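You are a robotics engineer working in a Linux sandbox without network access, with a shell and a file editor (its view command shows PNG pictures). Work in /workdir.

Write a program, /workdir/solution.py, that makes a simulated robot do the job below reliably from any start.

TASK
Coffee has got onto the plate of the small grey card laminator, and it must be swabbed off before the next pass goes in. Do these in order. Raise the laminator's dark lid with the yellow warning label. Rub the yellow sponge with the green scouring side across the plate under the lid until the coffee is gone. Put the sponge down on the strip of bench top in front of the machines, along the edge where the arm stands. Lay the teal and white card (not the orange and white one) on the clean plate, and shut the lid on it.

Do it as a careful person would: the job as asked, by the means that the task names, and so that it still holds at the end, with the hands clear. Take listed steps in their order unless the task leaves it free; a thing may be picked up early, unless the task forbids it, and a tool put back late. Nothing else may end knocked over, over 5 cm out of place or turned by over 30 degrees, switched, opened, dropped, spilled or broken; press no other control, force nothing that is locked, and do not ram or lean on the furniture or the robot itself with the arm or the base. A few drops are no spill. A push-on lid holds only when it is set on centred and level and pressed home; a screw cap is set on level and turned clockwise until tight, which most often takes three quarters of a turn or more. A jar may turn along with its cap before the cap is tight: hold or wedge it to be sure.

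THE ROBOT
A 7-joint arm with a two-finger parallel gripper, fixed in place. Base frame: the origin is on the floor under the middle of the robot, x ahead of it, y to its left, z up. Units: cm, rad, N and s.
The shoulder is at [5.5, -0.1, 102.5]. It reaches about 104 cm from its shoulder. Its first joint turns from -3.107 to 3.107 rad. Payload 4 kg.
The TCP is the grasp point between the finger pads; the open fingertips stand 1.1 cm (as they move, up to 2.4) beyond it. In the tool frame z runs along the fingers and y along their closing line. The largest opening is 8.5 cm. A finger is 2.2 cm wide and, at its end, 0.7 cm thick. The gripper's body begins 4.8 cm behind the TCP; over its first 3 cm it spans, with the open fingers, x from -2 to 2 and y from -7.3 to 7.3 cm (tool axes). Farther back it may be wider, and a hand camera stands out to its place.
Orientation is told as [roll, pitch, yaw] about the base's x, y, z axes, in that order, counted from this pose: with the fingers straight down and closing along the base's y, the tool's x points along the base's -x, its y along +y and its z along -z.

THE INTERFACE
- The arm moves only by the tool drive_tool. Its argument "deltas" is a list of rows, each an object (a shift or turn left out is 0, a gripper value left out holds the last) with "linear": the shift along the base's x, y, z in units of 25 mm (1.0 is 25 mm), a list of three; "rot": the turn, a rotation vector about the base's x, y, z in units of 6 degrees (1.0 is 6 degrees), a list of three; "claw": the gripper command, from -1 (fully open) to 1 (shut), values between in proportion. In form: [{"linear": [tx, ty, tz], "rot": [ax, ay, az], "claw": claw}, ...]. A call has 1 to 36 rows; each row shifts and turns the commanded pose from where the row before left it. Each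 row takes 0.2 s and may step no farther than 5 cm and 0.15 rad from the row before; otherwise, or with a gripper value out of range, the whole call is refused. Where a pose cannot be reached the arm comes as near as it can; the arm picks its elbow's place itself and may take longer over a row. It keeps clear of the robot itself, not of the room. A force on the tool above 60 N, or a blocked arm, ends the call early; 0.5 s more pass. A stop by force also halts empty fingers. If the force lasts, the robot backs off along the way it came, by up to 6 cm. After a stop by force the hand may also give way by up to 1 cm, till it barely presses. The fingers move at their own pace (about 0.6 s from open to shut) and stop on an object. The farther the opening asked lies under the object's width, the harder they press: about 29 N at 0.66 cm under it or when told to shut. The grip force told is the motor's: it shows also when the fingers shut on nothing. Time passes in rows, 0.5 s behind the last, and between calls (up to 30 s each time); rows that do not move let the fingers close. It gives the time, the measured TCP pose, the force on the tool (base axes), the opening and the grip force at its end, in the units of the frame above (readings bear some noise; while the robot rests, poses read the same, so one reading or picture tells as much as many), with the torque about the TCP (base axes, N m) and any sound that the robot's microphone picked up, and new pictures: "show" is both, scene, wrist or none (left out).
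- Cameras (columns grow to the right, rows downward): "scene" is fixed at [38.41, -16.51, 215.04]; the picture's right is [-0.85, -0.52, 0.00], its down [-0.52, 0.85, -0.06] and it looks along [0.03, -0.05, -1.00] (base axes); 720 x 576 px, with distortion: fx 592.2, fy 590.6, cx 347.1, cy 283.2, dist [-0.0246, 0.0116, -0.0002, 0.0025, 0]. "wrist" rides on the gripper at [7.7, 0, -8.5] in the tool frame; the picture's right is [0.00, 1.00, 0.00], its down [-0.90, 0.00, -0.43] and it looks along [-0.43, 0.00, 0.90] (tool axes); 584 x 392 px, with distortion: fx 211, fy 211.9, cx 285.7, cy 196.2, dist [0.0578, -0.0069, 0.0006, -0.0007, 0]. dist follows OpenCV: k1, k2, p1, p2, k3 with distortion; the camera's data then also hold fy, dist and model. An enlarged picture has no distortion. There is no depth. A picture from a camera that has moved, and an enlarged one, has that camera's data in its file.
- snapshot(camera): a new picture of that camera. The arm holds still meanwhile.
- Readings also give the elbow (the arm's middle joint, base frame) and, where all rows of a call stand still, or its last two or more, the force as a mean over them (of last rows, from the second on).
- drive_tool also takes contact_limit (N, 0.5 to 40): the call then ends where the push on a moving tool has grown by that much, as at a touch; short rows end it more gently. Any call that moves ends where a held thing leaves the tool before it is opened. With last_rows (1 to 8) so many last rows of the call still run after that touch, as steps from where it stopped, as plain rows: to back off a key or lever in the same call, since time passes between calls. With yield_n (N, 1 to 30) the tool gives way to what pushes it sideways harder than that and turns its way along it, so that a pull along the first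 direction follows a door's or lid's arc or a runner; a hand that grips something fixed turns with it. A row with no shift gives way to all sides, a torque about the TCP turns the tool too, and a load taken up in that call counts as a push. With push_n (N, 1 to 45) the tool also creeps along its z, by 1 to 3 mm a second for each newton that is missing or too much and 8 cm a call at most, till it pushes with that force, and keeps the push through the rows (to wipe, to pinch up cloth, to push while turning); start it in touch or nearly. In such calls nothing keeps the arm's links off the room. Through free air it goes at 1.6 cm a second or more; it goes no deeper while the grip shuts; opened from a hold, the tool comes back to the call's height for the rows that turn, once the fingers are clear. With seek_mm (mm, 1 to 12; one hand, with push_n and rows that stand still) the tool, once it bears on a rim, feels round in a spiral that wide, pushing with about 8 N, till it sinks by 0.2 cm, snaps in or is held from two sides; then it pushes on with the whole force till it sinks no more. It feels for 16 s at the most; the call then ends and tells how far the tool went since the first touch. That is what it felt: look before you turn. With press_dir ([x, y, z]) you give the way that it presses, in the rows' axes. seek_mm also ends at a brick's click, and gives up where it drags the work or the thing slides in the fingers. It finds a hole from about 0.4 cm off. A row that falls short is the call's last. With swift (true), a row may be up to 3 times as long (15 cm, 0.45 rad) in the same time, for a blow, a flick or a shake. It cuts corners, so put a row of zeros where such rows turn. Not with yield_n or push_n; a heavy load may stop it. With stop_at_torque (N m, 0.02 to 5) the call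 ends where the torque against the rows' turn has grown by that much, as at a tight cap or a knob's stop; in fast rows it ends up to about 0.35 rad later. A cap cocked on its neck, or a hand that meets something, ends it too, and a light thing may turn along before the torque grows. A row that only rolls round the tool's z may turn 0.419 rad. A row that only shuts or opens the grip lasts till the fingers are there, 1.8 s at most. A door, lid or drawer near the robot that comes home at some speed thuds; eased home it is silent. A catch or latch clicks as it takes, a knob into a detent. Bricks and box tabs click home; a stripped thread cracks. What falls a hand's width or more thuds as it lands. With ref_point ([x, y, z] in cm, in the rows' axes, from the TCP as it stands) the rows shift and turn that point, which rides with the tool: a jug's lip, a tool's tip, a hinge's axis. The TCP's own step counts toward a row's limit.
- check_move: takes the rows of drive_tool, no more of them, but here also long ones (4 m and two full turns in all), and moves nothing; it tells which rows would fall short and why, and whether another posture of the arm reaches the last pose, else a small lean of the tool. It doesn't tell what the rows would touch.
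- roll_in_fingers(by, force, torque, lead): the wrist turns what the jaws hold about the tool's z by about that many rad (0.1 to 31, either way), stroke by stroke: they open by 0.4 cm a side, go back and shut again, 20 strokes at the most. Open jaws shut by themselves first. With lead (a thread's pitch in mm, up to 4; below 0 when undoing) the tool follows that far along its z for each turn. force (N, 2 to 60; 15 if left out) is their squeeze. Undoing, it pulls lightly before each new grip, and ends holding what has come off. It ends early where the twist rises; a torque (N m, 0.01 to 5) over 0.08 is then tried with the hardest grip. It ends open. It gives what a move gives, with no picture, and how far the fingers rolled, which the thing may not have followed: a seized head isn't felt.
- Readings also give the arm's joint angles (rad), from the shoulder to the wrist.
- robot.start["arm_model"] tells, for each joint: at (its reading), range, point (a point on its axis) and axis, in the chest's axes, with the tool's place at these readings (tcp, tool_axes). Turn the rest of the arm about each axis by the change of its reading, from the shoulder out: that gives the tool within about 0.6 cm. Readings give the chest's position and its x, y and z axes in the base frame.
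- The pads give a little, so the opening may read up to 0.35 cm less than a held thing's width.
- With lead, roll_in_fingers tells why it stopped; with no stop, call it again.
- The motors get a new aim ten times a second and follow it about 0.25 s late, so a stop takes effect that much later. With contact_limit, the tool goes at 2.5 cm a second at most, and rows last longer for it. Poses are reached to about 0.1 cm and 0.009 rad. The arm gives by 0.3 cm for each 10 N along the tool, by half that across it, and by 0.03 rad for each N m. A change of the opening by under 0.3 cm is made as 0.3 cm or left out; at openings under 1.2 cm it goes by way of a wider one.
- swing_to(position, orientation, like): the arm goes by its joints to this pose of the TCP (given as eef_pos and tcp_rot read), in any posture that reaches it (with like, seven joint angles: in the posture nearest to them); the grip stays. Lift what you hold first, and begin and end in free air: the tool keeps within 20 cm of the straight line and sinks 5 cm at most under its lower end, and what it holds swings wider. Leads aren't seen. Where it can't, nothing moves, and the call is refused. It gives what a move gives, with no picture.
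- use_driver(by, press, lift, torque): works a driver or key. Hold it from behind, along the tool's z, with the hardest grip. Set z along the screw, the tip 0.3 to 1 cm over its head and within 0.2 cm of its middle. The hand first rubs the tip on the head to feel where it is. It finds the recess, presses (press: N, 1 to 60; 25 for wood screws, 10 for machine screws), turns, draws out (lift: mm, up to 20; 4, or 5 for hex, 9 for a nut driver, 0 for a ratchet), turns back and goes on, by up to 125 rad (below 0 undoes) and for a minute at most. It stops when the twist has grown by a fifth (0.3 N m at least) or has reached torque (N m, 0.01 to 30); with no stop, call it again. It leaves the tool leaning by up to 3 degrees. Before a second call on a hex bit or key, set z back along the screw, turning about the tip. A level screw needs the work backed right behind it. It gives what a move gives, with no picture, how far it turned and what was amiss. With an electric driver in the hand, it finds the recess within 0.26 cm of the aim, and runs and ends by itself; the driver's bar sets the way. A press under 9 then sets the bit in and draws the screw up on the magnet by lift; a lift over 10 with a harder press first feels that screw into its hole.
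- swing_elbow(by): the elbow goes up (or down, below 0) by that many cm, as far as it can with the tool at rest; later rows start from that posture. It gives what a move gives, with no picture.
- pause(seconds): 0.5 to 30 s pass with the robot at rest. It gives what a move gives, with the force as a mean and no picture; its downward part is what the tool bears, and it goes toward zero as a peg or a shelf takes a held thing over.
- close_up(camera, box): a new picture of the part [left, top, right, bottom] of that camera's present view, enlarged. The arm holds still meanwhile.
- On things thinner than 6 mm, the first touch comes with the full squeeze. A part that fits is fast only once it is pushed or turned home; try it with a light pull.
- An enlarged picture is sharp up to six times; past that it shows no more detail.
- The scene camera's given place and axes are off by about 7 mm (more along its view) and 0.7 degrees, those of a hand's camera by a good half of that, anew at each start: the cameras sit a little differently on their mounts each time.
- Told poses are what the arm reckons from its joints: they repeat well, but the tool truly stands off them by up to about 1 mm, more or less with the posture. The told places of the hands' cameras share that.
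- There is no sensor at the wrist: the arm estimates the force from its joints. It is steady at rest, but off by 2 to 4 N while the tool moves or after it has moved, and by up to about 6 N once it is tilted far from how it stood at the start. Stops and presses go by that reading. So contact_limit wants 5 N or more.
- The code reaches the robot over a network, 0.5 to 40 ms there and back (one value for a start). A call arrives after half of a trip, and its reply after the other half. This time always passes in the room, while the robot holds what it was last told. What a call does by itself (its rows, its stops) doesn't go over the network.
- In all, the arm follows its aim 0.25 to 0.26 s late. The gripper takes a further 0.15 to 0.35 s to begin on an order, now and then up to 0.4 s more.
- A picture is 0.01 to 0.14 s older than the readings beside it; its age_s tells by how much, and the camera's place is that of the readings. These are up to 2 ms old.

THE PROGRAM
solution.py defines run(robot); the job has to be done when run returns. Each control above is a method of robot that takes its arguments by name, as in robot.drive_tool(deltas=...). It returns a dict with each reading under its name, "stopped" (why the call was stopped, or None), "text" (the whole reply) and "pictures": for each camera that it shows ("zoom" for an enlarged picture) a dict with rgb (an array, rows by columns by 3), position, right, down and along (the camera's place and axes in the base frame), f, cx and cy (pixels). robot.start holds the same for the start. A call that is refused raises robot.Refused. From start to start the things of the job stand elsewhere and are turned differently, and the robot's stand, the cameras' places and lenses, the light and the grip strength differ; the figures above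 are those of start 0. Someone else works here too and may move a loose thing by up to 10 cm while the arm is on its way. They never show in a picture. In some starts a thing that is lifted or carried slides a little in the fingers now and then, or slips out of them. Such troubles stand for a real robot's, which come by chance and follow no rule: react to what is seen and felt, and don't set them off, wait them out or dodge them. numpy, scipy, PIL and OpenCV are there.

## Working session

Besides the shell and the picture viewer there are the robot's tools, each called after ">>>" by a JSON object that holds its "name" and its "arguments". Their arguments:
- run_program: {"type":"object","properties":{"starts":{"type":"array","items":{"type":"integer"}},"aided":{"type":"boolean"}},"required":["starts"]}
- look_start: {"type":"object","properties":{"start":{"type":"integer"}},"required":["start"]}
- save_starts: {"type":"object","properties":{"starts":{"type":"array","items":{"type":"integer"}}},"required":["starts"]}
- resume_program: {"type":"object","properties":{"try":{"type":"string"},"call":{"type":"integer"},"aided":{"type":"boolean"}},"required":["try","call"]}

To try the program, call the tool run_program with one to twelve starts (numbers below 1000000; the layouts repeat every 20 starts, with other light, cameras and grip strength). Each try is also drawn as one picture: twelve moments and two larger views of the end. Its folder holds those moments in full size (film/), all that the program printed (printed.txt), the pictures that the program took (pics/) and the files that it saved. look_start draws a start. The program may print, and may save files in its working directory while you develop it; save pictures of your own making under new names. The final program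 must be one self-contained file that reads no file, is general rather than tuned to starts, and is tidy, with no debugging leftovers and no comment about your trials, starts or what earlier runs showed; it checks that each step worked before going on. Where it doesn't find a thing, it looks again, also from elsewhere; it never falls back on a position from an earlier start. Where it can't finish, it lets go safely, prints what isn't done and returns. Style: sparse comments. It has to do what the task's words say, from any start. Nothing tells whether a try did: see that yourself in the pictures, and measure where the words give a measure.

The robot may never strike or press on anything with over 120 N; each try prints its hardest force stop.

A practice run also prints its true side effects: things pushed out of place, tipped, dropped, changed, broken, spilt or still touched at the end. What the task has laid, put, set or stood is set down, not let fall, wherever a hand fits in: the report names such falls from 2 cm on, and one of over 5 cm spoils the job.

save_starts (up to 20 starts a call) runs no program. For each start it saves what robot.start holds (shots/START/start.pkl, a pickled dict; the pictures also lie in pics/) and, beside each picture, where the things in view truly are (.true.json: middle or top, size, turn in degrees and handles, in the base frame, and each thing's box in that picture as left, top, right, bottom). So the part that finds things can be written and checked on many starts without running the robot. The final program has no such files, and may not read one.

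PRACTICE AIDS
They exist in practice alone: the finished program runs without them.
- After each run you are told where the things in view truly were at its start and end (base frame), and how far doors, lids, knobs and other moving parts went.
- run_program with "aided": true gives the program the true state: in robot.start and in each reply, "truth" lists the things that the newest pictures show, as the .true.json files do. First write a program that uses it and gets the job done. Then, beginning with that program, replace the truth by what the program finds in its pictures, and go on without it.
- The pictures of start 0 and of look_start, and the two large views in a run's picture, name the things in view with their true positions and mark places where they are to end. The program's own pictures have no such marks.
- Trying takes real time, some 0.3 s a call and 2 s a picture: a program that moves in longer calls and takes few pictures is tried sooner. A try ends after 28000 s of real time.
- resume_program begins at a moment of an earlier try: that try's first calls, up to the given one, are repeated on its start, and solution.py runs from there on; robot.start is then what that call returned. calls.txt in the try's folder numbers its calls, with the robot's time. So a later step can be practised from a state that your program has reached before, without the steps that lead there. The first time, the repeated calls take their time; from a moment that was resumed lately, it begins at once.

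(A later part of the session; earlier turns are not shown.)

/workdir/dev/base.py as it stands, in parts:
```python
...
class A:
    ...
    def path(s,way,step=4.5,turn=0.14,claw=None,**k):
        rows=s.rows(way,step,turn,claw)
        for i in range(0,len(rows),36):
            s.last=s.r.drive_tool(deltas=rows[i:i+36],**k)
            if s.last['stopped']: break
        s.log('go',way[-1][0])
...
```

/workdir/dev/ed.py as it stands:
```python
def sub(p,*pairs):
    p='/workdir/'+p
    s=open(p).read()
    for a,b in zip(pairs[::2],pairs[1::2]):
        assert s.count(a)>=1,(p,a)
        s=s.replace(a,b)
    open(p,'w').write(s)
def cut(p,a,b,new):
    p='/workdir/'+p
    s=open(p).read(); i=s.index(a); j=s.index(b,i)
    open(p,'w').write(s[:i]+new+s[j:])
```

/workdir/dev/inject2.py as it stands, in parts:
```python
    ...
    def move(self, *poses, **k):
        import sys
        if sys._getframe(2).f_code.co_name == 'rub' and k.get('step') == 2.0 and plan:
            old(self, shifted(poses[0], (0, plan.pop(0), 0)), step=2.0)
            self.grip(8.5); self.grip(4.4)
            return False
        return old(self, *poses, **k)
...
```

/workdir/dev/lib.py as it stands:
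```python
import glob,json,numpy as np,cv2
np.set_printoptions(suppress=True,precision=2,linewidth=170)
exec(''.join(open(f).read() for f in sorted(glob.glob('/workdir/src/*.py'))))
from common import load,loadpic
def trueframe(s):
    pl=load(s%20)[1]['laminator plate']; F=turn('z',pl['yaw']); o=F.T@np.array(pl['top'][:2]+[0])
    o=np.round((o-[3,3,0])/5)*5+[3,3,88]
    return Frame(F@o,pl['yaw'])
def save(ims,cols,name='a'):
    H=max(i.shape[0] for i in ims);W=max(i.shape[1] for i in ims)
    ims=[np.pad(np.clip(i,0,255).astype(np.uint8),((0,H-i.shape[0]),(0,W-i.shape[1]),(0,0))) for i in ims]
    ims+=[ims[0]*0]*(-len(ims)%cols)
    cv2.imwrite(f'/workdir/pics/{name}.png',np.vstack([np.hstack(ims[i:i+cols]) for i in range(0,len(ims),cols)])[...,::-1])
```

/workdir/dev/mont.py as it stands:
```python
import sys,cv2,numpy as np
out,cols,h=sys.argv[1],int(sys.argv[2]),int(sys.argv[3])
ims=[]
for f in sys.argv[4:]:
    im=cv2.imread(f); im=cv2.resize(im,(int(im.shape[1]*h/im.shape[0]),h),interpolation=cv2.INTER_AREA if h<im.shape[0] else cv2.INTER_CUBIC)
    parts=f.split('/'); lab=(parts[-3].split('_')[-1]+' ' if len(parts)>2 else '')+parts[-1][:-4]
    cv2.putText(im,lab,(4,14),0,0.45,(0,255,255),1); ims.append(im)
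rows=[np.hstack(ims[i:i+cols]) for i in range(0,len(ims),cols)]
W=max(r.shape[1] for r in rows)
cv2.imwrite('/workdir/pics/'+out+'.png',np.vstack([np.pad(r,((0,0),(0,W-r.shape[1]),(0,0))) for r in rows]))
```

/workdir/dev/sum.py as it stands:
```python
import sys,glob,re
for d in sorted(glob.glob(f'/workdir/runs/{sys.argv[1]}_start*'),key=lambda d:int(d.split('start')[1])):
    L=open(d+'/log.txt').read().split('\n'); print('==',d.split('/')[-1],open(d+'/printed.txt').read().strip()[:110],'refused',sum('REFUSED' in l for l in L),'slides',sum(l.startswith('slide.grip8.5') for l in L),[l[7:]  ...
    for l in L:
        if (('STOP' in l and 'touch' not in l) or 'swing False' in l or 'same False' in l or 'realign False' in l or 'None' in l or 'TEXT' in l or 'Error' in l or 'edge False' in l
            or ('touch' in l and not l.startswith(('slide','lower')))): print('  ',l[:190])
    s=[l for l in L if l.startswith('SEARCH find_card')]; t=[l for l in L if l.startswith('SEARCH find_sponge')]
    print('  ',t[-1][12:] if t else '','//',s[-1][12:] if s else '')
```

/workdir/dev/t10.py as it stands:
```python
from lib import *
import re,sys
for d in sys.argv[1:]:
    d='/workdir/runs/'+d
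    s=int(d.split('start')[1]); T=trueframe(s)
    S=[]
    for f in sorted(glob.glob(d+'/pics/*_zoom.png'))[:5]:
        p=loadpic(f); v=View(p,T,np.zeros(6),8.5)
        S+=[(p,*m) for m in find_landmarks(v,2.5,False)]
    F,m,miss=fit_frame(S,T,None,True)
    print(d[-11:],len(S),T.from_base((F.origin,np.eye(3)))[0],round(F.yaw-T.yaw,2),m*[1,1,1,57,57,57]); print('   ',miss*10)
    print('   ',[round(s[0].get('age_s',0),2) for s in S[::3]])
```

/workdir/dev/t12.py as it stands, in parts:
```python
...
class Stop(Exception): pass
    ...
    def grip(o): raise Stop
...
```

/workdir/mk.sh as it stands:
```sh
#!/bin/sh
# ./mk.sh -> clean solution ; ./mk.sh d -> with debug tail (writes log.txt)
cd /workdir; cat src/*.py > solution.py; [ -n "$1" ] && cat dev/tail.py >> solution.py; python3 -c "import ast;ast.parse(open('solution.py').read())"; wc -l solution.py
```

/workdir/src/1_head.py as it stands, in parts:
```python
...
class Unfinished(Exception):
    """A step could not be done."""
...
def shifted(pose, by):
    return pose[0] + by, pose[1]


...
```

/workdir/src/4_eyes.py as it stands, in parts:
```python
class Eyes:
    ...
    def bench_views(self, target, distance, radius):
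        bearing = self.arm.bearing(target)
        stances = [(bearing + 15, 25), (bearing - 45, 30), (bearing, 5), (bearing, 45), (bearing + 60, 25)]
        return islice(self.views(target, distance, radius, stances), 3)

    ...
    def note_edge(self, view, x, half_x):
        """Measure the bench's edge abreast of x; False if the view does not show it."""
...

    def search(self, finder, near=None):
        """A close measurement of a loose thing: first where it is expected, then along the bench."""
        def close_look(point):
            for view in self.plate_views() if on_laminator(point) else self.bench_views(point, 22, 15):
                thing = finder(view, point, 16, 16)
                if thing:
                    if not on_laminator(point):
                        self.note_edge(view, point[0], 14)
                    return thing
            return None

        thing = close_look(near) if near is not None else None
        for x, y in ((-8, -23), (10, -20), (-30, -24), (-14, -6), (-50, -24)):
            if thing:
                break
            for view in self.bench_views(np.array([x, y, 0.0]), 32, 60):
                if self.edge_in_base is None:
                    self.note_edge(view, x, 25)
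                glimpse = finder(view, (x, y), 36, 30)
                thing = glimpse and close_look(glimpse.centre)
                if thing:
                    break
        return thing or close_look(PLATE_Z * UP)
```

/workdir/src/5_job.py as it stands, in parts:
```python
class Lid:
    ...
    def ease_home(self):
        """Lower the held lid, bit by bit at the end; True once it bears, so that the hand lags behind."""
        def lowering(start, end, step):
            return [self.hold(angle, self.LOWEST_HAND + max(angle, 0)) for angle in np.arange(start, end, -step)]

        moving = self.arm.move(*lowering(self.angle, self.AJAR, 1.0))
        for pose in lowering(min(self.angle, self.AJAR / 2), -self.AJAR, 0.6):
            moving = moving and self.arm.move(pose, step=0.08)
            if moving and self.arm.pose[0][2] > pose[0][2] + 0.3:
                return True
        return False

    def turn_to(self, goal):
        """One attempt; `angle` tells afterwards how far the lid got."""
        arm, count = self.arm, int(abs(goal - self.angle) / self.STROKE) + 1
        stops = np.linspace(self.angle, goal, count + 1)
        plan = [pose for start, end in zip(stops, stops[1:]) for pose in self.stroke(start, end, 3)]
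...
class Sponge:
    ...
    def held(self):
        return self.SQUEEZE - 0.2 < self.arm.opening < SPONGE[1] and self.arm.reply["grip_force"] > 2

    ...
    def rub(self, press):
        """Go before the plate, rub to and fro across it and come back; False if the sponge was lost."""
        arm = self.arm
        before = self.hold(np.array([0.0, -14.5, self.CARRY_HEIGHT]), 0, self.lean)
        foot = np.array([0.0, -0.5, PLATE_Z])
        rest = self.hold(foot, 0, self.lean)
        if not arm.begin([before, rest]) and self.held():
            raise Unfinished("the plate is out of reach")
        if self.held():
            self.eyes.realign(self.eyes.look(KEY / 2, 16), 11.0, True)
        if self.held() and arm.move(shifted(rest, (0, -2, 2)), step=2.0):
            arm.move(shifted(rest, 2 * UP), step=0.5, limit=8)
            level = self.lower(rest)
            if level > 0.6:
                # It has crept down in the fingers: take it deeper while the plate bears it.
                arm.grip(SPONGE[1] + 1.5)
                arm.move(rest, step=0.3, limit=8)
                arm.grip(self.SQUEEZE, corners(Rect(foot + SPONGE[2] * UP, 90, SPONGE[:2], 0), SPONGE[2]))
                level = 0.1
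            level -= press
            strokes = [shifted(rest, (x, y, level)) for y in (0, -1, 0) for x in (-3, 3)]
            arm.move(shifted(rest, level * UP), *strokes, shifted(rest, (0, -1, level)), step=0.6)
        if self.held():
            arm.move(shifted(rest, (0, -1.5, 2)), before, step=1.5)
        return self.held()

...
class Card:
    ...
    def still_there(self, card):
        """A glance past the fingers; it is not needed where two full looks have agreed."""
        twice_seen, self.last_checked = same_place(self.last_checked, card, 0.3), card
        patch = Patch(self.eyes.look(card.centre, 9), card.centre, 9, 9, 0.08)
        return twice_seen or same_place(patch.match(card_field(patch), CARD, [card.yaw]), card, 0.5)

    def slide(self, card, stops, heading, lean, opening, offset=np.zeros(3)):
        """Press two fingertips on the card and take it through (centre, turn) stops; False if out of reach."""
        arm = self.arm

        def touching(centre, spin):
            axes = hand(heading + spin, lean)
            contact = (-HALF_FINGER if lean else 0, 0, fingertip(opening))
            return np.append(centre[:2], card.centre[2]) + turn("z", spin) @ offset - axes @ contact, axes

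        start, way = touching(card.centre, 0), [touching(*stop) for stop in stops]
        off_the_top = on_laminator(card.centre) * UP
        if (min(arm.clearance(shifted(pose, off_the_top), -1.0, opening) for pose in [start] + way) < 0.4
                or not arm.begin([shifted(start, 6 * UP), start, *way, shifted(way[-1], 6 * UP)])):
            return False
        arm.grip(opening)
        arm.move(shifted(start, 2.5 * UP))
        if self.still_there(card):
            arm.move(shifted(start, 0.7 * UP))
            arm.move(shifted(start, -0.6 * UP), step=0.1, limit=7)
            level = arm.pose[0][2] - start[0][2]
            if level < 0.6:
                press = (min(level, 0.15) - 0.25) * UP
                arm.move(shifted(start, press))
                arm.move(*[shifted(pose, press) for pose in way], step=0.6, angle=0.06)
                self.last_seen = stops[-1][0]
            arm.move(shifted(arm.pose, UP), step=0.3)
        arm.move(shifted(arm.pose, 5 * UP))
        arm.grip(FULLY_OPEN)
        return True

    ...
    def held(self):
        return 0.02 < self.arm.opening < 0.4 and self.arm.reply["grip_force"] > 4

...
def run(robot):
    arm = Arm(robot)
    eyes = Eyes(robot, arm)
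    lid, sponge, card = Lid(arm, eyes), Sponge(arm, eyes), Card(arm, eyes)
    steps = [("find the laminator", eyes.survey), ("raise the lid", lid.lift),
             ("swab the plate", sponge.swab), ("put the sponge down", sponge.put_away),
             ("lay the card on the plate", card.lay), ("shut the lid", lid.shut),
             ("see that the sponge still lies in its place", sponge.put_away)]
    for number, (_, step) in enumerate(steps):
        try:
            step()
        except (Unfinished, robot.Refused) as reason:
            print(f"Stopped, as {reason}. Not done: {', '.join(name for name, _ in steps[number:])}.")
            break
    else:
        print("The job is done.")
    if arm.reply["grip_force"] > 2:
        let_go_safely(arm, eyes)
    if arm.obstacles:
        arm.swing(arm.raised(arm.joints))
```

```bash
cd /workdir && python3 dev/sum.py 023; sed -n '/move.grip8.5/,/set_down/p' runs/023_start8/log.txt | grep -v 'swing True\|via\|realign\|edge' | cut -c1-140; grep -A4 set_down runs/023_start8/log.txt | cut -c1-150
```

```text
== 023_start7 drops at [-12.5, -1.033953136478698]
The job is done. refused 0 slides 2 ['0.000']
   rub.move STOP t112 [ -0.02 -15.47  10.73] e[-0.02  0.01  0.  ] F[ 0.3  1.7 -0.4] w4.35/0.0 | [  0.32 -14.08   1.61] 0.0 t91.2  
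   rub.move STOP t137 [ 0.01 -3.99 10.74] e[0.01 0.02 0.01] F[ 0.5 -0.4  0.1] w4.41/0.7 | [ 0.33 -2.84  7.11] 0.0 t96.7  
    same False None
    same False [-2.05  1.13  0.  ] -86.7 s0.95
   sponge [-17.35 -25.14   3.2 ] -60.1 s0.83 | [-17.22 -25.14   1.61] 0.0 t91.2 // card [ 0.04 -0.11  5.58] -0.5 s0.95 | [ 0.17 -0.01  5.51] -0.7 t0
== 023_start8 drops at [-12.5, 0.48050556614309414]
The job is done. refused 0 slides 2 ['0.000']
   rub.move STOP t100 [  0.03 -15.48  10.72] e[ 0.03 -0.01 -0.01] F[-0.7  3.3 -3.1] w4.4/0.1 | [ -1.2  -14.78   1.44] 0.0 t91.2  
   rub.move STOP t128 [-0.05 -2.51 10.77] e[-0.05 -0.02  0.04] F[-2.6  1.2 -1.6] w4.35/1.3 | [-0.22 -1.67  6.94] 0.0 t96.7  
    same False None
    same False [8.07 3.34 0.  ] 12.9 s0.97
   sponge [-13.22 -24.45   3.2 ] 89.0 s0.92 | [-13.29 -24.5    1.44] 0.0 t91.2 // card [-0.06 -0.03  5.58] -0.6 s0.93 | [-0.03 -0.07  5.34] -0.9 t0
move.grip8.5 t98 [  0.03 -15.48  10.72] e[ 0.03 -0.01 -0.01] F[-0.7  3.2 -3.1] w8.53/0.1 |   
move.grip4.4 t100 [  0.03 -15.48  10.72] e[ 0.03 -0.01 -0.01] F[-0.7  3.3 -3.1] w4.4/0.1 |   
rub.move STOP t100 [  0.03 -15.48  10.72] e[ 0.03 -0.01 -0.01] F[-0.7  3.3 -3.1] w4.4/0.1 | [ -1.2  -14.78   1.44] 0.0 t91.2  
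let_go.grip8.5 t101 [  0.03 -15.48  10.72] e[ 0.03 -0.01 -0.01] F[-0.7  3.4 -3.2] w8.53/0.0 | [ -1.2  -14.78   1.44] 0.0 t91.2  
let_go.move t102 [  0.03 -15.53  16.75] e[ 0.   -0.05  0.03] F[-1.4  1.3 -2.7] w8.53/0.0 | [ -1.2  -14.78   1.44] 0.0 t91.2  
take.grip8.5 t103 [  0.06 -15.54  16.7 ] e[ 0.03 -0.06 -0.02] F[-1.5  1.3 -2.7] w8.53/0.0 | [ -1.2  -14.78   1.44] 0.0 t91.2  
SEARCH find_sponge [ -1.29 -14.82   3.2 ] -82.0 s0.85 | [ -1.2  -14.78   1.44] 0.0 t91.2
 same True [0.  0.2 0. ] 0.3 s0.81
take.move t114 [ -1.2  -15.24   6.71] e[ 0.02  0.06 -0.02] F[-1.7  0.2 -1. ] w8.53/0.0 | [ -1.2  -14.78   1.44] 0.0 t91.2  
take.move t117 [ -1.2  -15.3    3.15] e[ 0.02 -0.   -0.08] F[-0.6  2.7  0.5] w8.53/0.1 | [ -1.2  -14.78   1.44] 0.0 t91.2  
take.grip4.4 t119 [ -1.14 -15.34   3.48] e[ 0.08 -0.04  0.25] F[-2.4 -0.8  3.1] w4.45/5.8 | [ -1.3  -14.58   1.44] 0.0 t91.3  
take.move t120 [ -1.2  -15.31  10.73] e[ 0.02 -0.01 -0.  ] F[ 0.1  0.2 -3.9] w4.4/4.5 | [ -1.3  -14.48   8.34] 0.0 t98.4  
begin.move t121 [  0.03 -14.94  10.76] e[0.03 0.03 0.03] F[ 1.2  0.8 -1.5] w4.4/4.4 | [ -0.   -14.07   8.44] 0.0 t98.4  
move.grip8.5 t126 [-0.04 -2.49 10.72] e[-0.04  0.   -0.01] F[-2.1  1.6 -2.3] w8.53/0.1 |   
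move.grip4.4 t128 [-0.05 -2.51 10.77] e[-0.05 -0.02  0.04] F[-2.6  1.2 -1.6] w4.35/1.3 |   
rub.move STOP t128 [-0.05 -2.51 10.77] e[-0.05 -0.02  0.04] F[-2.6  1.2 -1.6] w4.35/1.3 | [-0.22 -1.67  6.94] 0.0 t96.7  
let_go.grip8.5 t129 [-0.05 -2.53 10.69] e[-0.05 -0.04 -0.04] F[-2.   1.4 -2.3] w8.53/0.1 | [-0.22 -1.67  6.94] 0.0 t96.7  
let_go.move t130 [-0.07 -2.53 16.71] e[-0.02 -0.    0.02] F[-0.5  1.8 -2.8] w8.53/0.0 | [-0.22 -1.67  6.94] 0.0 t96.7  
take.grip8.5 t131 [-0.05 -2.54 16.68] e[ 0.   -0.01 -0.01] F[-0.5  1.7 -2.9] w8.53/0.0 | [-0.22 -1.67  6.94] 0.0 t96.7  
SEARCH find_sponge [-0.29 -1.95  8.7 ] -88.6 s0.77 | [-0.22 -1.67  6.94] 0.0 t96.7
 same True [-0.01  0.49  0.  ] 0.1 s0.81
take.move t139 [-0.27 -2.4  12.21] e[ 0.01  0.02 -0.02] F[-0.7  1.2  0. ] w8.53/0.1 | [-0.22 -1.67  6.94] 0.0 t96.7  
take.move t141 [-0.34 -2.45  8.67] e[-0.06 -0.03 -0.06] F[-1.2  0.8 -0.9] w8.53/0.0 | [-0.22 -1.67  6.94] 0.0 t96.7  
take.grip4.4 t142 [-0.19 -2.42  9.  ] e[0.09 0.   0.27] F[-0.1  0.5  0.7] w4.45/5.7 | [-0.22 -1.47  6.94] 0.0 t96.8  
take.move t143 [-0.28 -2.45 10.72] e[-0.   -0.03 -0.01] F[-0.2 -0.3 -1.5] w4.45/4.5 | [-0.32 -1.37  8.44] 0.0 t98.4  
begin.move t145 [ -0.01 -14.98  10.71] e[-0.01 -0.01 -0.02] F[-2.2  3.7 -2.5] w4.45/4.5 | [ -0.   -13.97   8.34] 0.0 t98.4  
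rub.move t148 [-0.05 -2.9  10.72] e[-0.05  0.07 -0.01] F[-0.4  0.2 -1.9] w4.45/4.5 | [-0.02 -1.87  8.44] 0.0 t98.4  
rub.move t150 [-0.03 -0.96 10.66] e[-0.03  0.01 -0.07] F[-0.1  2.3 -1. ] w4.45/4.9 | [-0.03  0.03  8.34] 0.0 t98.3  
lower.move STOP t153 [ 0.05 -0.93  9.03] e[0.05 0.04 0.01] F[-0.8  1.1  1.2] w4.25/6.4 | [-0.03  0.13  6.94] 0.0 t96.8 stopped in row 13: to
rub.move t167 [ 0.12 -1.96  8.97] e[0.12 0.01 0.04] F[2.1 1.7 1.1] w4.4/6.0 | [ 0.27 -0.87  6.94] 0.0 t96.8  
rub.move t170 [ -0.12 -14.94  10.6 ] e[-0.12  0.03 -0.13] F[-0.5  3.  -1.9] w4.35/4.4 | [ -0.1  -13.87   8.24] 0.0 t98.2  
COFFEE 0.000
begin.move t174 [-13.29 -25.25  10.53] e[-0.05  0.05 -0.2 ] F[ 0.1  2.4 -0.6] w4.35/4.8 | [-13.29 -24.2    8.24] 0.0 t98.2  
set_down.move t175 [-13.31 -25.31   4.99] e[-0.07 -0.01 -0.24] F[-1.2  1.9  0.2] w4.35/5.0 | [-13.29 -24.3    2.64] 0.0 t92.6  
set_down.move t175 [-13.31 -25.31   4.99] e[-0.07 -0.01 -0.24] F[-1.2  1.9  0.2] w4.35/5.0 | [-13.29 -24.3    2.64] 0.0 t92.6  
lower.move STOP t178 [-13.27 -25.27   3.35] e[-0.03  0.03 -0.  ] F[-0.4  2.6  1.2] w4.95/1.2 | [-13.29 -24.3    1.44] 0.0 t91.2 stopped in row 12: tou
let_go.grip8.5 t179 [-13.26 -25.29   3.23] e[-0.02  0.01 -0.12] F[-1.2  2.5 -1.4] w8.53/0.2 | [-13.29 -24.5    1.44] 0.0 t91.2  
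let_go.move t180 [-13.34 -25.31   9.11] e[-0.08 -0.02 -0.12] F[-2.1  2.6 -3.3] w8.53/0.0 | [-13.29 -24.5    1.44] 0.0 t91.2  
 swing True [-16.94 -33.4   10.36] q[-0.97  0.02 -0.08  2.16 -0.34  0.6   0.72] dq0.08 
```

```bash
cd /workdir && cat > /tmp/e11.py <<'EOF'
import sys; sys.path.insert(0,'/workdir/dev')
from ed import *
sub('src/5_job.py','return self.SQUEEZE - 0.2 < self.arm.opening','return self.SQUEEZE - 1 < self.arm.opening',
'''            if level > 0.6:
                # It has crept down in the fingers: take it deeper while the plate bears it.
''','''            if 0.6 < level or (level > -0.3 and not self.held()):
                # It has crept or come loose in the fingers: take a new hold while the plate bears it.
''',
'''            return False
        arm.grip(2.2)
        arm.move(ready)
''','''            return False
        if not self.still_there(card):
            return True
        arm.grip(2.2)
        arm.move(ready)
''')
EOF
python3 /tmp/e11.py; grep -n -B14 -A6 'STOP.*force\|STOP.*60' runs/013_start19/log.txt | grep -v touch | cut -c1-230 | head -40
```

```text
129-carry.move STOP t269 [ -1.31 -21.84  12.88] e[-0.03  0.    0.02] F[ 0.  -0.6  1. ] w0.0/21.2 | [ -2.51 -19.4    0.06] 49.2 t0 stopped in row 15: the held thing left the tool; the commanded pose is now the measured one 
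130-carry.move t270 [ -1.42 -24.87  18.91] e[-0.11 -0.03  0.03] F[-0.1  0.1 -2.9] w0.0/21.5 | [ -2.51 -19.4    0.06] 49.2 t0  
131-carry.grip8.5 t272 [ -1.35 -24.86  18.89] e[-0.05 -0.03  0.01] F[-0.6  0.1 -1.9] w8.52/0.1 | [ -2.51 -19.4    0.06] 49.2 t0  
132- swing True [ -5.65 -24.15  10.37] q[-1.68  0.27  0.04  1.86 -0.32  0.63  0.64] dq0.04 
133- edge True [ -0.14 -31.07   0.  ] -0.26
134-SEARCH find_card [ -2.52 -19.47   0.08] 48.8 s0.97 | [ -2.51 -19.4    0.06] 49.2 t0
135- swing True [ -6.98 -31.07  16.2 ] q[-1.72  0.08  0.1   1.89 -0.28  0.8   0.62] dq0.10 
136- swing True [ -2.51 -19.49   7.84] q[-1.55  0.66  0.06  1.21 -0.04  1.28 -1.48] dq0.06 
137-slide.grip6.3 t286 [ -2.5  -19.49   7.83] e[ 0.02 -0.02 -0.02] F[-0.7  0.1  0. ] w6.32/0.0 | [ -2.51 -19.4    0.06] 49.2 t0  
138-slide.move t287 [ -2.59 -19.49   4.36] e[-0.06 -0.02  0.01] F[-1.3  0.3  0.9] w6.32/0.0 | [ -2.51 -19.4    0.06] 49.2 t0  
139- same True [-0.1  0.2  0. ] -0.1 s0.59
140-slide.move t289 [ -2.56 -19.44   2.6 ] e[-0.03  0.04  0.05] F[-0.7  1.1  1.9] w6.32/0.1 | [ -2.51 -19.4    0.06] 49.2 t0  
142-slide.move t293 [ -2.54 -19.43   2.04] e[-0.01  0.04  0.29] F[0.3 1.3 5.1] w6.36/0.6 | [ -2.51 -19.4    0.06] 49.2 t0  
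143:slide.move STOP t294 [ -2.53 -19.42   2.06] e[-0.01  0.08  0.31] F[0.8 0.4 1.8] w6.32/0.1 | [ -2.51 -19.4    0.06] 49.2 t0 stopped in row 2: the force on the tool passed its limit at 60 N (the readings are from after the st 
144-slide.move t295 [ -2.54 -19.4    3.4 ] e[-0.01  0.02  0.34] F[0.4 0.7 0.3] w6.32/0.1 | [ -2.51 -19.4    0.06] 49.2 t0  
145-slide.move t296 [ -2.57 -19.36   8.8 ] e[-0.03  0.04  0.4 ] F[ 0.5  1.3 -1.8] w6.32/0.0 | [ -2.51 -19.4    0.06] 49.2 t0  
146-slide.grip8.5 t297 [ -2.57 -19.35   8.79] e[-0.03  0.06  0.39] F[ 0.6  1.3 -1.6] w8.52/0.1 | [ -2.51 -19.4    0.06] 49.2 t0  
147- swing True [ -7.26 -33.43  10.36] q[-1.9   0.12 -0.04  2.05 -0.34  0.59  0.7 ] dq0.04 
148- edge True [ -0.11 -31.09   0.  ] -0.21
149-SEARCH find_card [ -2.46 -19.43   0.08] 48.9 s0.97 | [ -2.51 -19.4    0.06] 49.2 t0
```

```bash
cd /workdir && cat > /tmp/e12.py <<'EOF'
import sys; sys.path.insert(0,'/workdir/dev')
from ed import *
sub('src/5_job.py','step=0.6, angle=0.06)','step=0.5, angle=0.06, limit=20)',
'shifted(rest, (0, -1, level)), step=0.6)','shifted(rest, (0, -1, level)), step=0.5, limit=25)',
'''    steps = [("find the laminator", eyes.survey), ("raise the lid", lid.lift),
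             ("swab the plate", sponge.swab), ("put the sponge down", sponge.put_away),
             ("lay the card on the plate", card.lay), ("shut the lid", lid.shut),
''','''    steps = [("find the laminator", eyes.survey),
             ("raise the lid", lid.lift),
             ("find the bench's front edge", eyes.survey_edge),
             ("swab the plate", sponge.swab),
             ("put the sponge down", sponge.put_away),
             ("lay the card on the plate", card.lay),
             ("shut the lid", lid.shut),
''')
sub('src/4_eyes.py','''                if self.edge_in_base is None:
                    self.note_edge(view, x, 25)
''','','''    def search(self''','''    def survey_edge(self):
        for x in (-8, 5, -25):
            if any(self.note_edge(view, x, 25) for view in self.bench_views(np.array([x, -23.0, 0.0]), 32, 60)):
                return
        raise Unfinished("the bench's edge is not to be seen")

    def search(self''')
EOF
python3 /tmp/e12.py; ./mk.sh d
```

```text
1278 solution.py
```

>>> {"name": "run_program", "arguments": {"starts": [102,109,110,111,115,116,118,119]}}

```text
start 102: the program ran to its end; ended at 308 s after 177 calls; force stops 0; side effects: none; picture: runs/024_start102/film.png
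truly, at the start (base frame, cm): card laminator hot lid middle [17.8, -78.6, 94.9], turned to -0.0 degrees (shut 0.0, open 95.0); sponge middle [12.8, -55.4, 89.6]; binding bench front top [65.4, 5.3, 88.0], turned -135.0 degrees; archive pass middle [7.8, -47.5, 88.0], turned -159.0 degrees; laminator plate top [17.7, -78.5, 93.5], turned -135.0 degrees; staple cartridge middle [25.8, -32.9, 88.9], turned -133.0 degrees; electric stapler staple key middle [55.9, -46.0, 100.8], slid to -0.0 (shut 0.0, open 0.2); cancelling perforator lever middle [70.9, -27.1, 122.0], turned to -0.0 degrees (shut 0.0, open 52.0)
truly, at the end (base frame, cm): card laminator hot lid middle [17.7, -78.5, 94.9], turned to -0.0 degrees (shut 0.0, open 95.0); sponge middle [20.6, -39.9, 89.6]; binding bench front top [65.4, 5.3, 88.0], turned -135.0 degrees; laminator plate top [17.7, -78.5, 93.5], turned -135.0 degrees; staple cartridge middle [25.8, -32.9, 88.9], turned -133.0 degrees; electric stapler staple key middle [55.9, -46.0, 100.8], slid to -0.0 (shut 0.0, open 0.2); electric stapler middle [44.6, -50.2, 94.2], turned -135.0 degrees; electric stapler magazine cover middle [51.7, -57.3, 92.8], turned to -0.0 degrees (shut 0.0, open 95.0)
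truly, parts that move: card laminator hot lid turns from 0 (shut) to 95 (open) degrees: -0 at the start, -0 to 92.8 on the way, -0 at the end; electric stapler staple key slides from 0 (shut) to 2 (open) mm: -0 at the start, -0 to -0 on the way, -0 at the end; cancelling perforator lever turns from 0 (shut) to 52 (open) degrees: -0 at the start, -0 to -0 on the way, -0 at the end; card laminator power switch slides from 0 (shut) to 12 (open) mm: 0 at the start, 0 to 0 on the way, 0 at the end; card laminator start key slides from 0 (shut) to 2 (open) mm: -0 at the start, -0 to -0 on the way, -0 at the end; electric stapler magazine cover turns from 0 (shut) to 95 (open) degrees: -0 at the start, -0 to -0 on the way, -0 at the end; cover drawer slides from 0 (shut) to 343 (open) mm: 0 at the start, 0 to 0 on the way, 0 at the end; pencil drawer slides from 0 (shut) to 343 (open) mm: 0 at the start, 0 to 0 on the way, 0 at the end
The job is done.

start 109: the program ran to its end; ended at 103 s after 57 calls; force stops 0; side effects: none; picture: runs/024_start109/film.png
truly, at the start (base frame, cm): card laminator hot lid middle [24.8, -78.6, 94.9], turned to -0.0 degrees (shut 0.0, open 95.0); sponge middle [19.9, -47.7, 89.6]; binding bench front top [72.5, 5.3, 88.0], turned -135.0 degrees; archive pass middle [17.3, -56.1, 88.0], turned 9.0 degrees; laminator plate top [24.8, -78.5, 93.5], turned -135.0 degrees; staple cartridge middle [32.9, -32.9, 88.9], turned -133.0 degrees
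truly, at the end (base frame, cm): card laminator hot lid middle [24.8, -78.6, 94.9], turned to -0.0 degrees (shut 0.0, open 95.0); sponge middle [19.9, -47.7, 89.6]; binding bench front top [72.5, 5.3, 88.0], turned -135.0 degrees; archive pass middle [17.3, -56.1, 88.0], turned 9.0 degrees; laminator plate top [24.8, -78.5, 93.5], turned -135.0 degrees; card laminator power switch middle [9.9, -79.7, 91.0], slid to 0.0 (shut 0.0, open 1.2); card laminator start key middle [14.0, -85.0, 93.8], slid to -0.0 (shut 0.0, open 0.2); card laminator middle [21.6, -82.4, 91.8], turned -135.0 degrees; shelf card middle [-5.3, -72.5, 88.0], turned -144.0 degrees; card laminator plug middle [31.4, -104.9, 103.0], turned -135.0 degrees; cover drawer middle [13.5, -70.2, 74.0], slid to 0.0 (shut 0.0, open 34.3); card laminator cord middle [29.9, -99.5, 91.1]
truly, parts that move: card laminator hot lid turns from 0 (shut) to 95 (open) degrees: -0 at the start, -0 to -0 on the way, -0 at the end; card laminator power switch slides from 0 (shut) to 12 (open) mm: 0 at the start, 0 to 0 on the way, 0 at the end; card laminator start key slides from 0 (shut) to 2 (open) mm: -0 at the start, -0 to -0 on the way, -0 at the end; cover drawer slides from 0 (shut) to 343 (open) mm: 0 at the start, 0 to 0 on the way, 0 at the end; electric stapler magazine cover turns from 0 (shut) to 95 (open) degrees: -0 at the start, -0 to -0 on the way, -0 at the end; pencil drawer slides from 0 (shut) to 343 (open) mm: 0 at the start, 0 to 0 on the way, 0 at the end
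Stopped, as the laminator's place could not be measured. Not done: find the laminator, raise the lid, find the bench's front edge, swab the plate, put the sponge down, lay the card on the plate, shut the lid, see that the sponge still lies in its place.

start 110: the program ran to its end; ended at 312 s after 182 calls; force stops 0; side effects: none; picture: runs/024_start110/film.png
truly, at the start (base frame, cm): card laminator hot lid middle [24.8, -71.5, 94.9], turned to -0.0 degrees (shut 0.0, open 95.0); sponge middle [23.2, -35.6, 89.6]; binding bench front top [72.5, 12.4, 88.0], turned -135.0 degrees; archive pass middle [16.6, -49.3, 88.0], turned 83.0 degrees; laminator plate top [24.8, -71.4, 93.5], turned -135.0 degrees; staple cartridge middle [32.9, -25.8, 88.9], turned -133.0 degrees
truly, at the end (base frame, cm): card laminator hot lid middle [24.8, -71.5, 94.9], turned to -0.0 degrees (shut 0.0, open 95.0); sponge middle [22.9, -37.1, 89.6]; binding bench front top [72.5, 12.4, 88.0], turned -135.0 degrees; laminator plate top [24.8, -71.4, 93.5], turned -135.0 degrees; staple cartridge middle [32.9, -25.8, 88.9], turned -133.0 degrees; card laminator power switch middle [9.9, -72.6, 91.0], slid to 0.0 (shut 0.0, open 1.2); card laminator middle [21.6, -75.3, 91.8], turned -135.0 degrees; card laminator start key middle [14.0, -77.9, 93.8], slid to -0.0 (shut 0.0, open 0.2); shelf card middle [-5.3, -65.4, 88.0], turned -144.0 degrees
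truly, parts that move: card laminator hot lid turns from 0 (shut) to 95 (open) degrees: -0 at the start, -0 to 93.8 on the way, -0 at the end; card laminator power switch slides from 0 (shut) to 12 (open) mm: 0 at the start, 0 to 0 on the way, 0 at the end; card laminator start key slides from 0 (shut) to 2 (open) mm: -0 at the start, -0 to -0 on the way, -0 at the end; cover drawer slides from 0 (shut) to 343 (open) mm: 0 at the start, 0 to 0 on the way, 0 at the end; electric stapler magazine cover turns from 0 (shut) to 95 (open) degrees: -0 at the start, -0 to -0 on the way, -0 at the end; pencil drawer slides from 0 (shut) to 343 (open) mm: 0 at the start, 0 to 0 on the way, 0 at the end; electric stapler staple key slides from 0 (shut) to 2 (open) mm: -0 at the start, -0 to -0 on the way, -0 at the end
The job is done.

start 111: the program ran to its end; ended at 346 s after 201 calls; force stops 0; side effects: none; picture: runs/024_start111/film.png
truly, at the start (base frame, cm): card laminator hot lid middle [24.8, -78.6, 94.9], turned to -0.0 degrees (shut 0.0, open 95.0); sponge middle [21.8, -48.7, 89.6]; binding bench front top [72.5, 5.3, 88.0], turned -135.0 degrees; archive pass middle [-0.8, -65.5, 88.0], turned -50.0 degrees; laminator plate top [24.7, -78.5, 93.5], turned -135.0 degrees; staple cartridge middle [32.9, -32.9, 88.9], turned -133.0 degrees
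truly, at the end (base frame, cm): card laminator hot lid middle [24.8, -78.5, 94.9], turned to -0.0 degrees (shut 0.0, open 95.0); sponge middle [15.8, -51.5, 89.6]; binding bench front top [72.5, 5.3, 88.0], turned -135.0 degrees; laminator plate top [24.7, -78.5, 93.5], turned -135.0 degrees; staple cartridge middle [32.9, -32.9, 88.9], turned -133.0 degrees; card laminator power switch middle [9.8, -79.7, 91.0], slid to 0.0 (shut 0.0, open 1.2); shelf card middle [-5.3, -72.5, 88.0], turned -144.0 degrees; card laminator start key middle [14.0, -85.0, 93.8], slid to -0.0 (shut 0.0, open 0.2); card laminator middle [21.5, -82.4, 91.8], turned -135.0 degrees
truly, parts that move: card laminator hot lid turns from 0 (shut) to 95 (open) degrees: -0 at the start, -0 to 92.8 on the way, -0 at the end; card laminator power switch slides from 0 (shut) to 12 (open) mm: 0 at the start, 0 to 0 on the way, 0 at the end; card laminator start key slides from 0 (shut) to 2 (open) mm: -0 at the start, -0 to -0 on the way, -0 at the end; cover drawer slides from 0 (shut) to 343 (open) mm: 0 at the start, 0 to 0 on the way, 0 at the end; electric stapler magazine cover turns from 0 (shut) to 95 (open) degrees: -0 at the start, -0 to -0 on the way, -0 at the end; pencil drawer slides from 0 (shut) to 343 (open) mm: 0 at the start, 0 to 0 on the way, 0 at the end; electric stapler staple key slides from 0 (shut) to 2 (open) mm: -0 at the start, -0 to -0 on the way, -0 at the end
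The job is done.

start 115: the program ran to its end; ended at 319 s after 180 calls; force stops 0; side effects: none; picture: runs/024_start115/film.png
truly, at the start (base frame, cm): card laminator hot lid middle [24.8, -71.5, 94.9], turned to -0.0 degrees (shut 0.0, open 95.0); sponge middle [25.8, -32.7, 89.6]; binding bench front top [72.5, 12.4, 88.0], turned -135.0 degrees; archive pass middle [13.2, -55.1, 88.0], turned -26.0 degrees; laminator plate top [24.7, -71.4, 93.5], turned -135.0 degrees; staple cartridge middle [32.9, -25.8, 88.9], turned -133.0 degrees; electric stapler staple key middle [62.9, -38.9, 100.8], slid to -0.0 (shut 0.0, open 0.2)
truly, at the end (base frame, cm): card laminator hot lid middle [24.8, -71.5, 94.9], turned to -0.0 degrees (shut 0.0, open 95.0); sponge middle [17.6, -42.6, 89.6]; binding bench front top [72.5, 12.4, 88.0], turned -135.0 degrees; laminator plate top [24.7, -71.4, 93.5], turned -135.0 degrees; card laminator power switch middle [9.9, -72.7, 91.0], slid to 0.0 (shut 0.0, open 1.2); shelf card middle [-5.3, -65.4, 88.0], turned -144.0 degrees; card laminator start key middle [14.0, -77.9, 93.8], slid to -0.0 (shut 0.0, open 0.2); card laminator middle [21.6, -75.3, 91.8], turned -135.0 degrees; staple cartridge middle [32.9, -25.8, 88.9], turned -133.0 degrees
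truly, parts that move: card laminator hot lid turns from 0 (shut) to 95 (open) degrees: -0 at the start, -0 to 92.9 on the way, -0 at the end; electric stapler staple key slides from 0 (shut) to 2 (open) mm: -0 at the start, -0 to -0 on the way, -0 at the end; card laminator power switch slides from 0 (shut) to 12 (open) mm: 0 at the start, 0 to 0 on the way, 0 at the end; card laminator start key slides from 0 (shut) to 2 (open) mm: -0 at the start, -0 to -0 on the way, -0 at the end; electric stapler magazine cover turns from 0 (shut) to 95 (open) degrees: -0 at the start, -0 to -0 on the way, -0 at the end; pencil drawer slides from 0 (shut) to 343 (open) mm: 0 at the start, 0 to 0 on the way, 0 at the end; cover drawer slides from 0 (shut) to 343 (open) mm: 0 at the start, 0 to 0 on the way, 0 at the end
The job is done.

start 116: the program ran to its end; ended at 100 s after 60 calls; force stops 0; side effects: none; picture: runs/024_start116/film.png
truly, at the start (base frame, cm): card laminator hot lid middle [24.8, -78.6, 94.9], turned to -0.0 degrees (shut 0.0, open 95.0); sponge middle [27.2, -42.1, 89.6]; binding bench front top [72.5, 5.3, 88.0], turned -135.0 degrees; archive pass middle [11.6, -60.8, 88.0], turned 124.0 degrees; laminator plate top [24.8, -78.5, 93.5], turned -135.0 degrees
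truly, at the end (base frame, cm): card laminator hot lid middle [24.8, -78.6, 94.9], turned to -0.0 degrees (shut 0.0, open 95.0); sponge middle [27.2, -42.1, 89.6]; binding bench front top [72.5, 5.3, 88.0], turned -135.0 degrees; archive pass middle [11.6, -60.8, 88.0], turned 124.0 degrees; laminator plate top [24.8, -78.5, 93.5], turned -135.0 degrees; card laminator power switch middle [9.9, -79.7, 91.0], slid to 0.0 (shut 0.0, open 1.2); card laminator start key middle [14.0, -85.0, 93.8], slid to -0.0 (shut 0.0, open 0.2); card laminator middle [21.6, -82.4, 91.8], turned -135.0 degrees; shelf card middle [-5.3, -72.5, 88.0], turned -144.0 degrees; card laminator plug middle [31.4, -104.9, 103.0], turned -135.0 degrees; cover drawer middle [13.5, -70.2, 74.0], slid to 0.0 (shut 0.0, open 34.3); card laminator cord middle [29.9, -99.5, 91.1]
truly, parts that move: card laminator hot lid turns from 0 (shut) to 95 (open) degrees: -0 at the start, -0 to -0 on the way, -0 at the end; card laminator power switch slides from 0 (shut) to 12 (open) mm: 0 at the start, 0 to 0 on the way, 0 at the end; card laminator start key slides from 0 (shut) to 2 (open) mm: -0 at the start, -0 to -0 on the way, -0 at the end; cover drawer slides from 0 (shut) to 343 (open) mm: 0 at the start, 0 to 0 on the way, 0 at the end; electric stapler magazine cover turns from 0 (shut) to 95 (open) degrees: -0 at the start, -0 to -0 on the way, -0 at the end; pencil drawer slides from 0 (shut) to 343 (open) mm: 0 at the start, 0 to 0 on the way, 0 at the end
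Stopped, as the laminator's place could not be measured. Not done: find the laminator, raise the lid, find the bench's front edge, swab the plate, put the sponge down, lay the card on the plate, shut the lid, see that the sponge still lies in its place.

start 118: the program ran to its end; ended at 347 s after 198 calls; force stops 0; side effects: none; picture: runs/024_start118/film.png
truly, at the start (base frame, cm): card laminator hot lid middle [17.8, -78.6, 94.9], turned to -0.0 degrees (shut 0.0, open 95.0); sponge middle [10.9, -59.4, 89.6]; binding bench front top [65.4, 5.3, 88.0], turned -135.0 degrees; archive pass middle [14.6, -43.3, 88.0], turned -46.0 degrees; laminator plate top [17.7, -78.5, 93.5], turned -135.0 degrees; staple cartridge middle [25.8, -32.9, 88.9], turned -133.0 degrees
truly, at the end (base frame, cm): card laminator hot lid middle [17.7, -78.5, 94.9], turned to -0.0 degrees (shut 0.0, open 95.0); sponge middle [34.0, -26.2, 89.6]; binding bench front top [65.4, 5.3, 88.0], turned -135.0 degrees; laminator plate top [17.7, -78.5, 93.5], turned -135.0 degrees; staple cartridge middle [25.8, -32.9, 88.9], turned -133.0 degrees; electric stapler staple key middle [55.9, -46.0, 100.8], slid to -0.0 (shut 0.0, open 0.2); electric stapler middle [44.6, -50.2, 94.2], turned -135.0 degrees; electric stapler magazine cover middle [51.7, -57.3, 92.8], turned to -0.0 degrees (shut 0.0, open 95.0); cancelling perforator lever middle [70.9, -27.1, 122.0], turned to -0.0 degrees (shut 0.0, open 52.0)
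truly, parts that move: card laminator hot lid turns from 0 (shut) to 95 (open) degrees: -0 at the start, -0 to 92.9 on the way, -0 at the end; card laminator power switch slides from 0 (shut) to 12 (open) mm: 0 at the start, 0 to 0 on the way, 0 at the end; card laminator start key slides from 0 (shut) to 2 (open) mm: -0 at the start, -0 to -0 on the way, -0 at the end; cover drawer slides from 0 (shut) to 343 (open) mm: 0 at the start, 0 to 0 on the way, 0 at the end; electric stapler magazine cover turns from 0 (shut) to 95 (open) degrees: -0 at the start, -0 to -0 on the way, -0 at the end; pencil drawer slides from 0 (shut) to 343 (open) mm: 0 at the start, 0 to 0 on the way, 0 at the end; electric stapler staple key slides from 0 (shut) to 2 (open) mm: -0 at the start, -0 to -0 on the way, -0 at the end; cancelling perforator lever turns from 0 (shut) to 52 (open) degrees: -0 at the start, -0 to -0 on the way, -0 at the end
The job is done.

start 119: the program ran to its end; ended at 375 s after 218 calls; force stops 0; side effects: none; picture: runs/024_start119/film.png
truly, at the start (base frame, cm): card laminator hot lid middle [17.8, -71.5, 94.9], turned to -0.0 degrees (shut 0.0, open 95.0); sponge middle [12.0, -39.9, 89.6]; binding bench front top [65.4, 12.4, 88.0], turned -135.0 degrees; archive pass middle [2.6, -45.5, 88.0], turned -51.0 degrees; laminator plate top [17.7, -71.4, 93.5], turned -135.0 degrees; staple cartridge middle [25.8, -25.8, 88.9], turned -133.0 degrees
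truly, at the end (base frame, cm): card laminator hot lid middle [17.7, -71.5, 94.9], turned to -0.0 degrees (shut 0.0, open 95.0); sponge middle [15.1, -38.1, 89.6]; binding bench front top [65.4, 12.4, 88.0], turned -135.0 degrees; laminator plate top [17.7, -71.4, 93.5], turned -135.0 degrees; staple cartridge middle [25.8, -25.8, 88.9], turned -133.0 degrees; card laminator power switch middle [2.8, -72.7, 91.0], slid to 0.0 (shut 0.0, open 1.2); card laminator middle [14.5, -75.3, 91.8], turned -135.0 degrees; card laminator start key middle [6.9, -77.9, 93.8], slid to -0.0 (shut 0.0, open 0.2); shelf card middle [-12.4, -65.4, 88.0], turned -144.0 degrees
truly, parts that move: card laminator hot lid turns from 0 (shut) to 95 (open) degrees: -0 at the start, -0 to 93.8 on the way, -0 at the end; card laminator power switch slides from 0 (shut) to 12 (open) mm: 0 at the start, 0 to 0 on the way, 0 at the end; card laminator start key slides from 0 (shut) to 2 (open) mm: -0 at the start, -0 to -0 on the way, -0 at the end; cover drawer slides from 0 (shut) to 343 (open) mm: 0 at the start, 0 to 0 on the way, 0 at the end; electric stapler magazine cover turns from 0 (shut) to 95 (open) degrees: -0 at the start, -0 to -0 on the way, -0 at the end; pencil drawer slides from 0 (shut) to 343 (open) mm: 0 at the start, 0 to 0 on the way, 0 at the end; electric stapler staple key slides from 0 (shut) to 2 (open) mm: -0 at the start, -0 to -0 on the way, -0 at the end
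The job is done.
```

```bash
cd /workdir && python3 dev/sum.py 024 | cut -c1-170; head -12 runs/024_start109/log.txt | cut -c1-140; cd dev; sed -i 's/\[:5\]/[:6]/' t10.py; python3 t10.py 024_start109 024_start116; cd ..; python3 dev/mont.py a 4 260 $(ls runs/024_start109/pics/*_zoom.png | head -4) $(ls runs/024_start116/pics/*_zoom.png | head -4)
```

```text
== 024_start102 The job is done. refused 0 slides 2 ['0.000']
    same False None
    same False [-12.52  -2.38   0.  ] -79.8 s0.97
    same False [0.   4.24 0.  ] -0.2 s0.98
   sponge [-29.19 -25.27   3.2 ] 0.0 s0.89 |  // card [ 0.06 -0.06  5.58] 0.0 s0.96 | 
== 024_start109 Stopped, as the laminator's place could not be measured. Not done: find the laminator, raise the lid, find the refused 0 slides 0 []
    // 
== 024_start110 The job is done. refused 0 slides 2 ['0.000']
    same False None
    same False [-7.47  4.68  0.  ] -20.3 s0.97
    same False [-0.05  4.62  0.  ] 0.1 s0.98
   sponge [-22.89 -25.59   3.2 ] -29.6 s0.90 |  // card [-0.04  0.12  5.58] -0.0 s0.96 | 
== 024_start111 The job is done. refused 1 slides 3 ['0.000']
    same False None
    same False [10.51 -1.17  0.  ] -0.0 s0.97
    same False [ 0.46 -0.05  0.  ] 25.9 s0.97
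    same False [0.02 4.86 0.  ] -0.0 s0.97
   sponge [-12.55 -25.47   3.2 ] -90.0 s0.90 |  // card [-0.04 -0.03  5.58] 0.0 s0.96 | 
== 024_start115 The job is done. refused 0 slides 2 ['0.000']
    same False None
    same False [-3.32  5.62  0.  ] 47.6 s0.97
    same False [0.1  5.31 0.  ] -0.3 s0.98
   sponge [-15.25 -25.49   3.2 ] -59.1 s0.92 |  // card [0.04 0.18 5.58] -0.5 s0.96 | 
== 024_start116 Stopped, as the laminator's place could not be measured. Not done: find the laminator, raise the lid, find the refused 0 slides 0 []
    // 
== 024_start118 The job is done. refused 0 slides 3 ['0.000']
    same False None
    same False [-19.81  -0.92   0.  ] 0.1 s0.98
    same False [-0.6  -0.19  0.  ] 28.9 s0.98
    same False [0.12 4.71 0.  ] -0.0 s0.98
   sponge [-48.21 -25.43   3.2 ] 0.0 s0.88 |  // card [0.07 0.12 5.58] 1.0 s0.96 | 
== 024_start119 The job is done. refused 0 slides 3 ['0.000']
    same False None
    same False [-5.24 -2.9   0.  ] 0.2 s0.97
    same False [-0.2  -0.07  0.  ] 24.4 s0.98
    same False [-0.07  4.61  0.  ] -0.2 s0.98
   sponge [-21.69 -25.54   3.2 ] -58.4 s0.91 |  // card [-0.06  0.01  5.58] 0.0 s0.97 | 
 swing True [ -2.46 -15.9   18.77] q[-1.42  0.39  0.1   1.67  2.29 -0.34 -2.15] dq0.10 
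 swing True [-1.85 -7.99 17.14] q[-1.21  0.62  0.    1.21  0.59  0.76  0.46] dq0.01 
 swing True [ -0.83 -10.08  14.19] q[-1.46  0.56 -0.03  1.43 -0.19  0.42  0.28] dq0.03 
 swing True [ 0.49 -9.43 15.83] q[-1.6   0.64  0.02  1.26 -0.78  0.76 -0.22] dq0.02 
 swing True [  6.11 -12.58  12.14] q[-1.8   0.81 -0.02  1.17 -1.02  0.95  1.62] dq0.02 
 swing True [  5.02 -15.3    9.52] q[-1.86  0.81  0.01  1.54 -1.64  0.97  2.28] dq0.01 
 swing True [ -2.46 -15.93  18.76] q[-1.47  0.39  0.04  1.66 -0.76  0.33  0.92] dq0.04 
 swing True [-1.87 -8.01 17.08] q[-1.18  0.63  0.04  1.21  0.55  0.76  0.48] dq0.04 
 swing True [ -0.72 -10.02  14.25] q[-1.45  0.56 -0.02  1.42 -0.18  0.43  0.26] dq0.03 
 swing True [ 0.55 -9.4  15.85] q[-1.61  0.65  0.01  1.25 -0.77  0.77 -0.21] dq0.01 
 swing True [  6.11 -12.63  12.16] q[-1.81  0.81 -0.02  1.16 -1.    0.96  1.61] dq0.02 
 swing True [  5.01 -15.3    9.54] q[-1.87  0.82  0.01  1.52 -1.61  0.98  2.26] dq0.01 
24_start109 15 [-0.13 -0.02  0.16] -0.47 [-0.06  0.15  0.2  -0.04 -0.41  0.62]
    [0.16 0.03 0.7  1.95 1.73 1.27 0.8  0.96 0.63 0.24 1.21 0.55 1.99 1.4  0.8 ]
    [0.05, 0.05, 0.02, 0.04, 0.04]
24_start116 16 [-0.04 -0.13  0.18] -0.32 [-0.01  0.15 -0.52  0.16  0.41  0.26]
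    [0.21 0.04 0.08 1.42 1.22 1.3  0.71 0.66 0.54 0.06 0.49 1.22 0.93 1.71 1.91 0.78]
    [0.12, 0.12, 0.12, 0.1, 0.1, 0.11]
```

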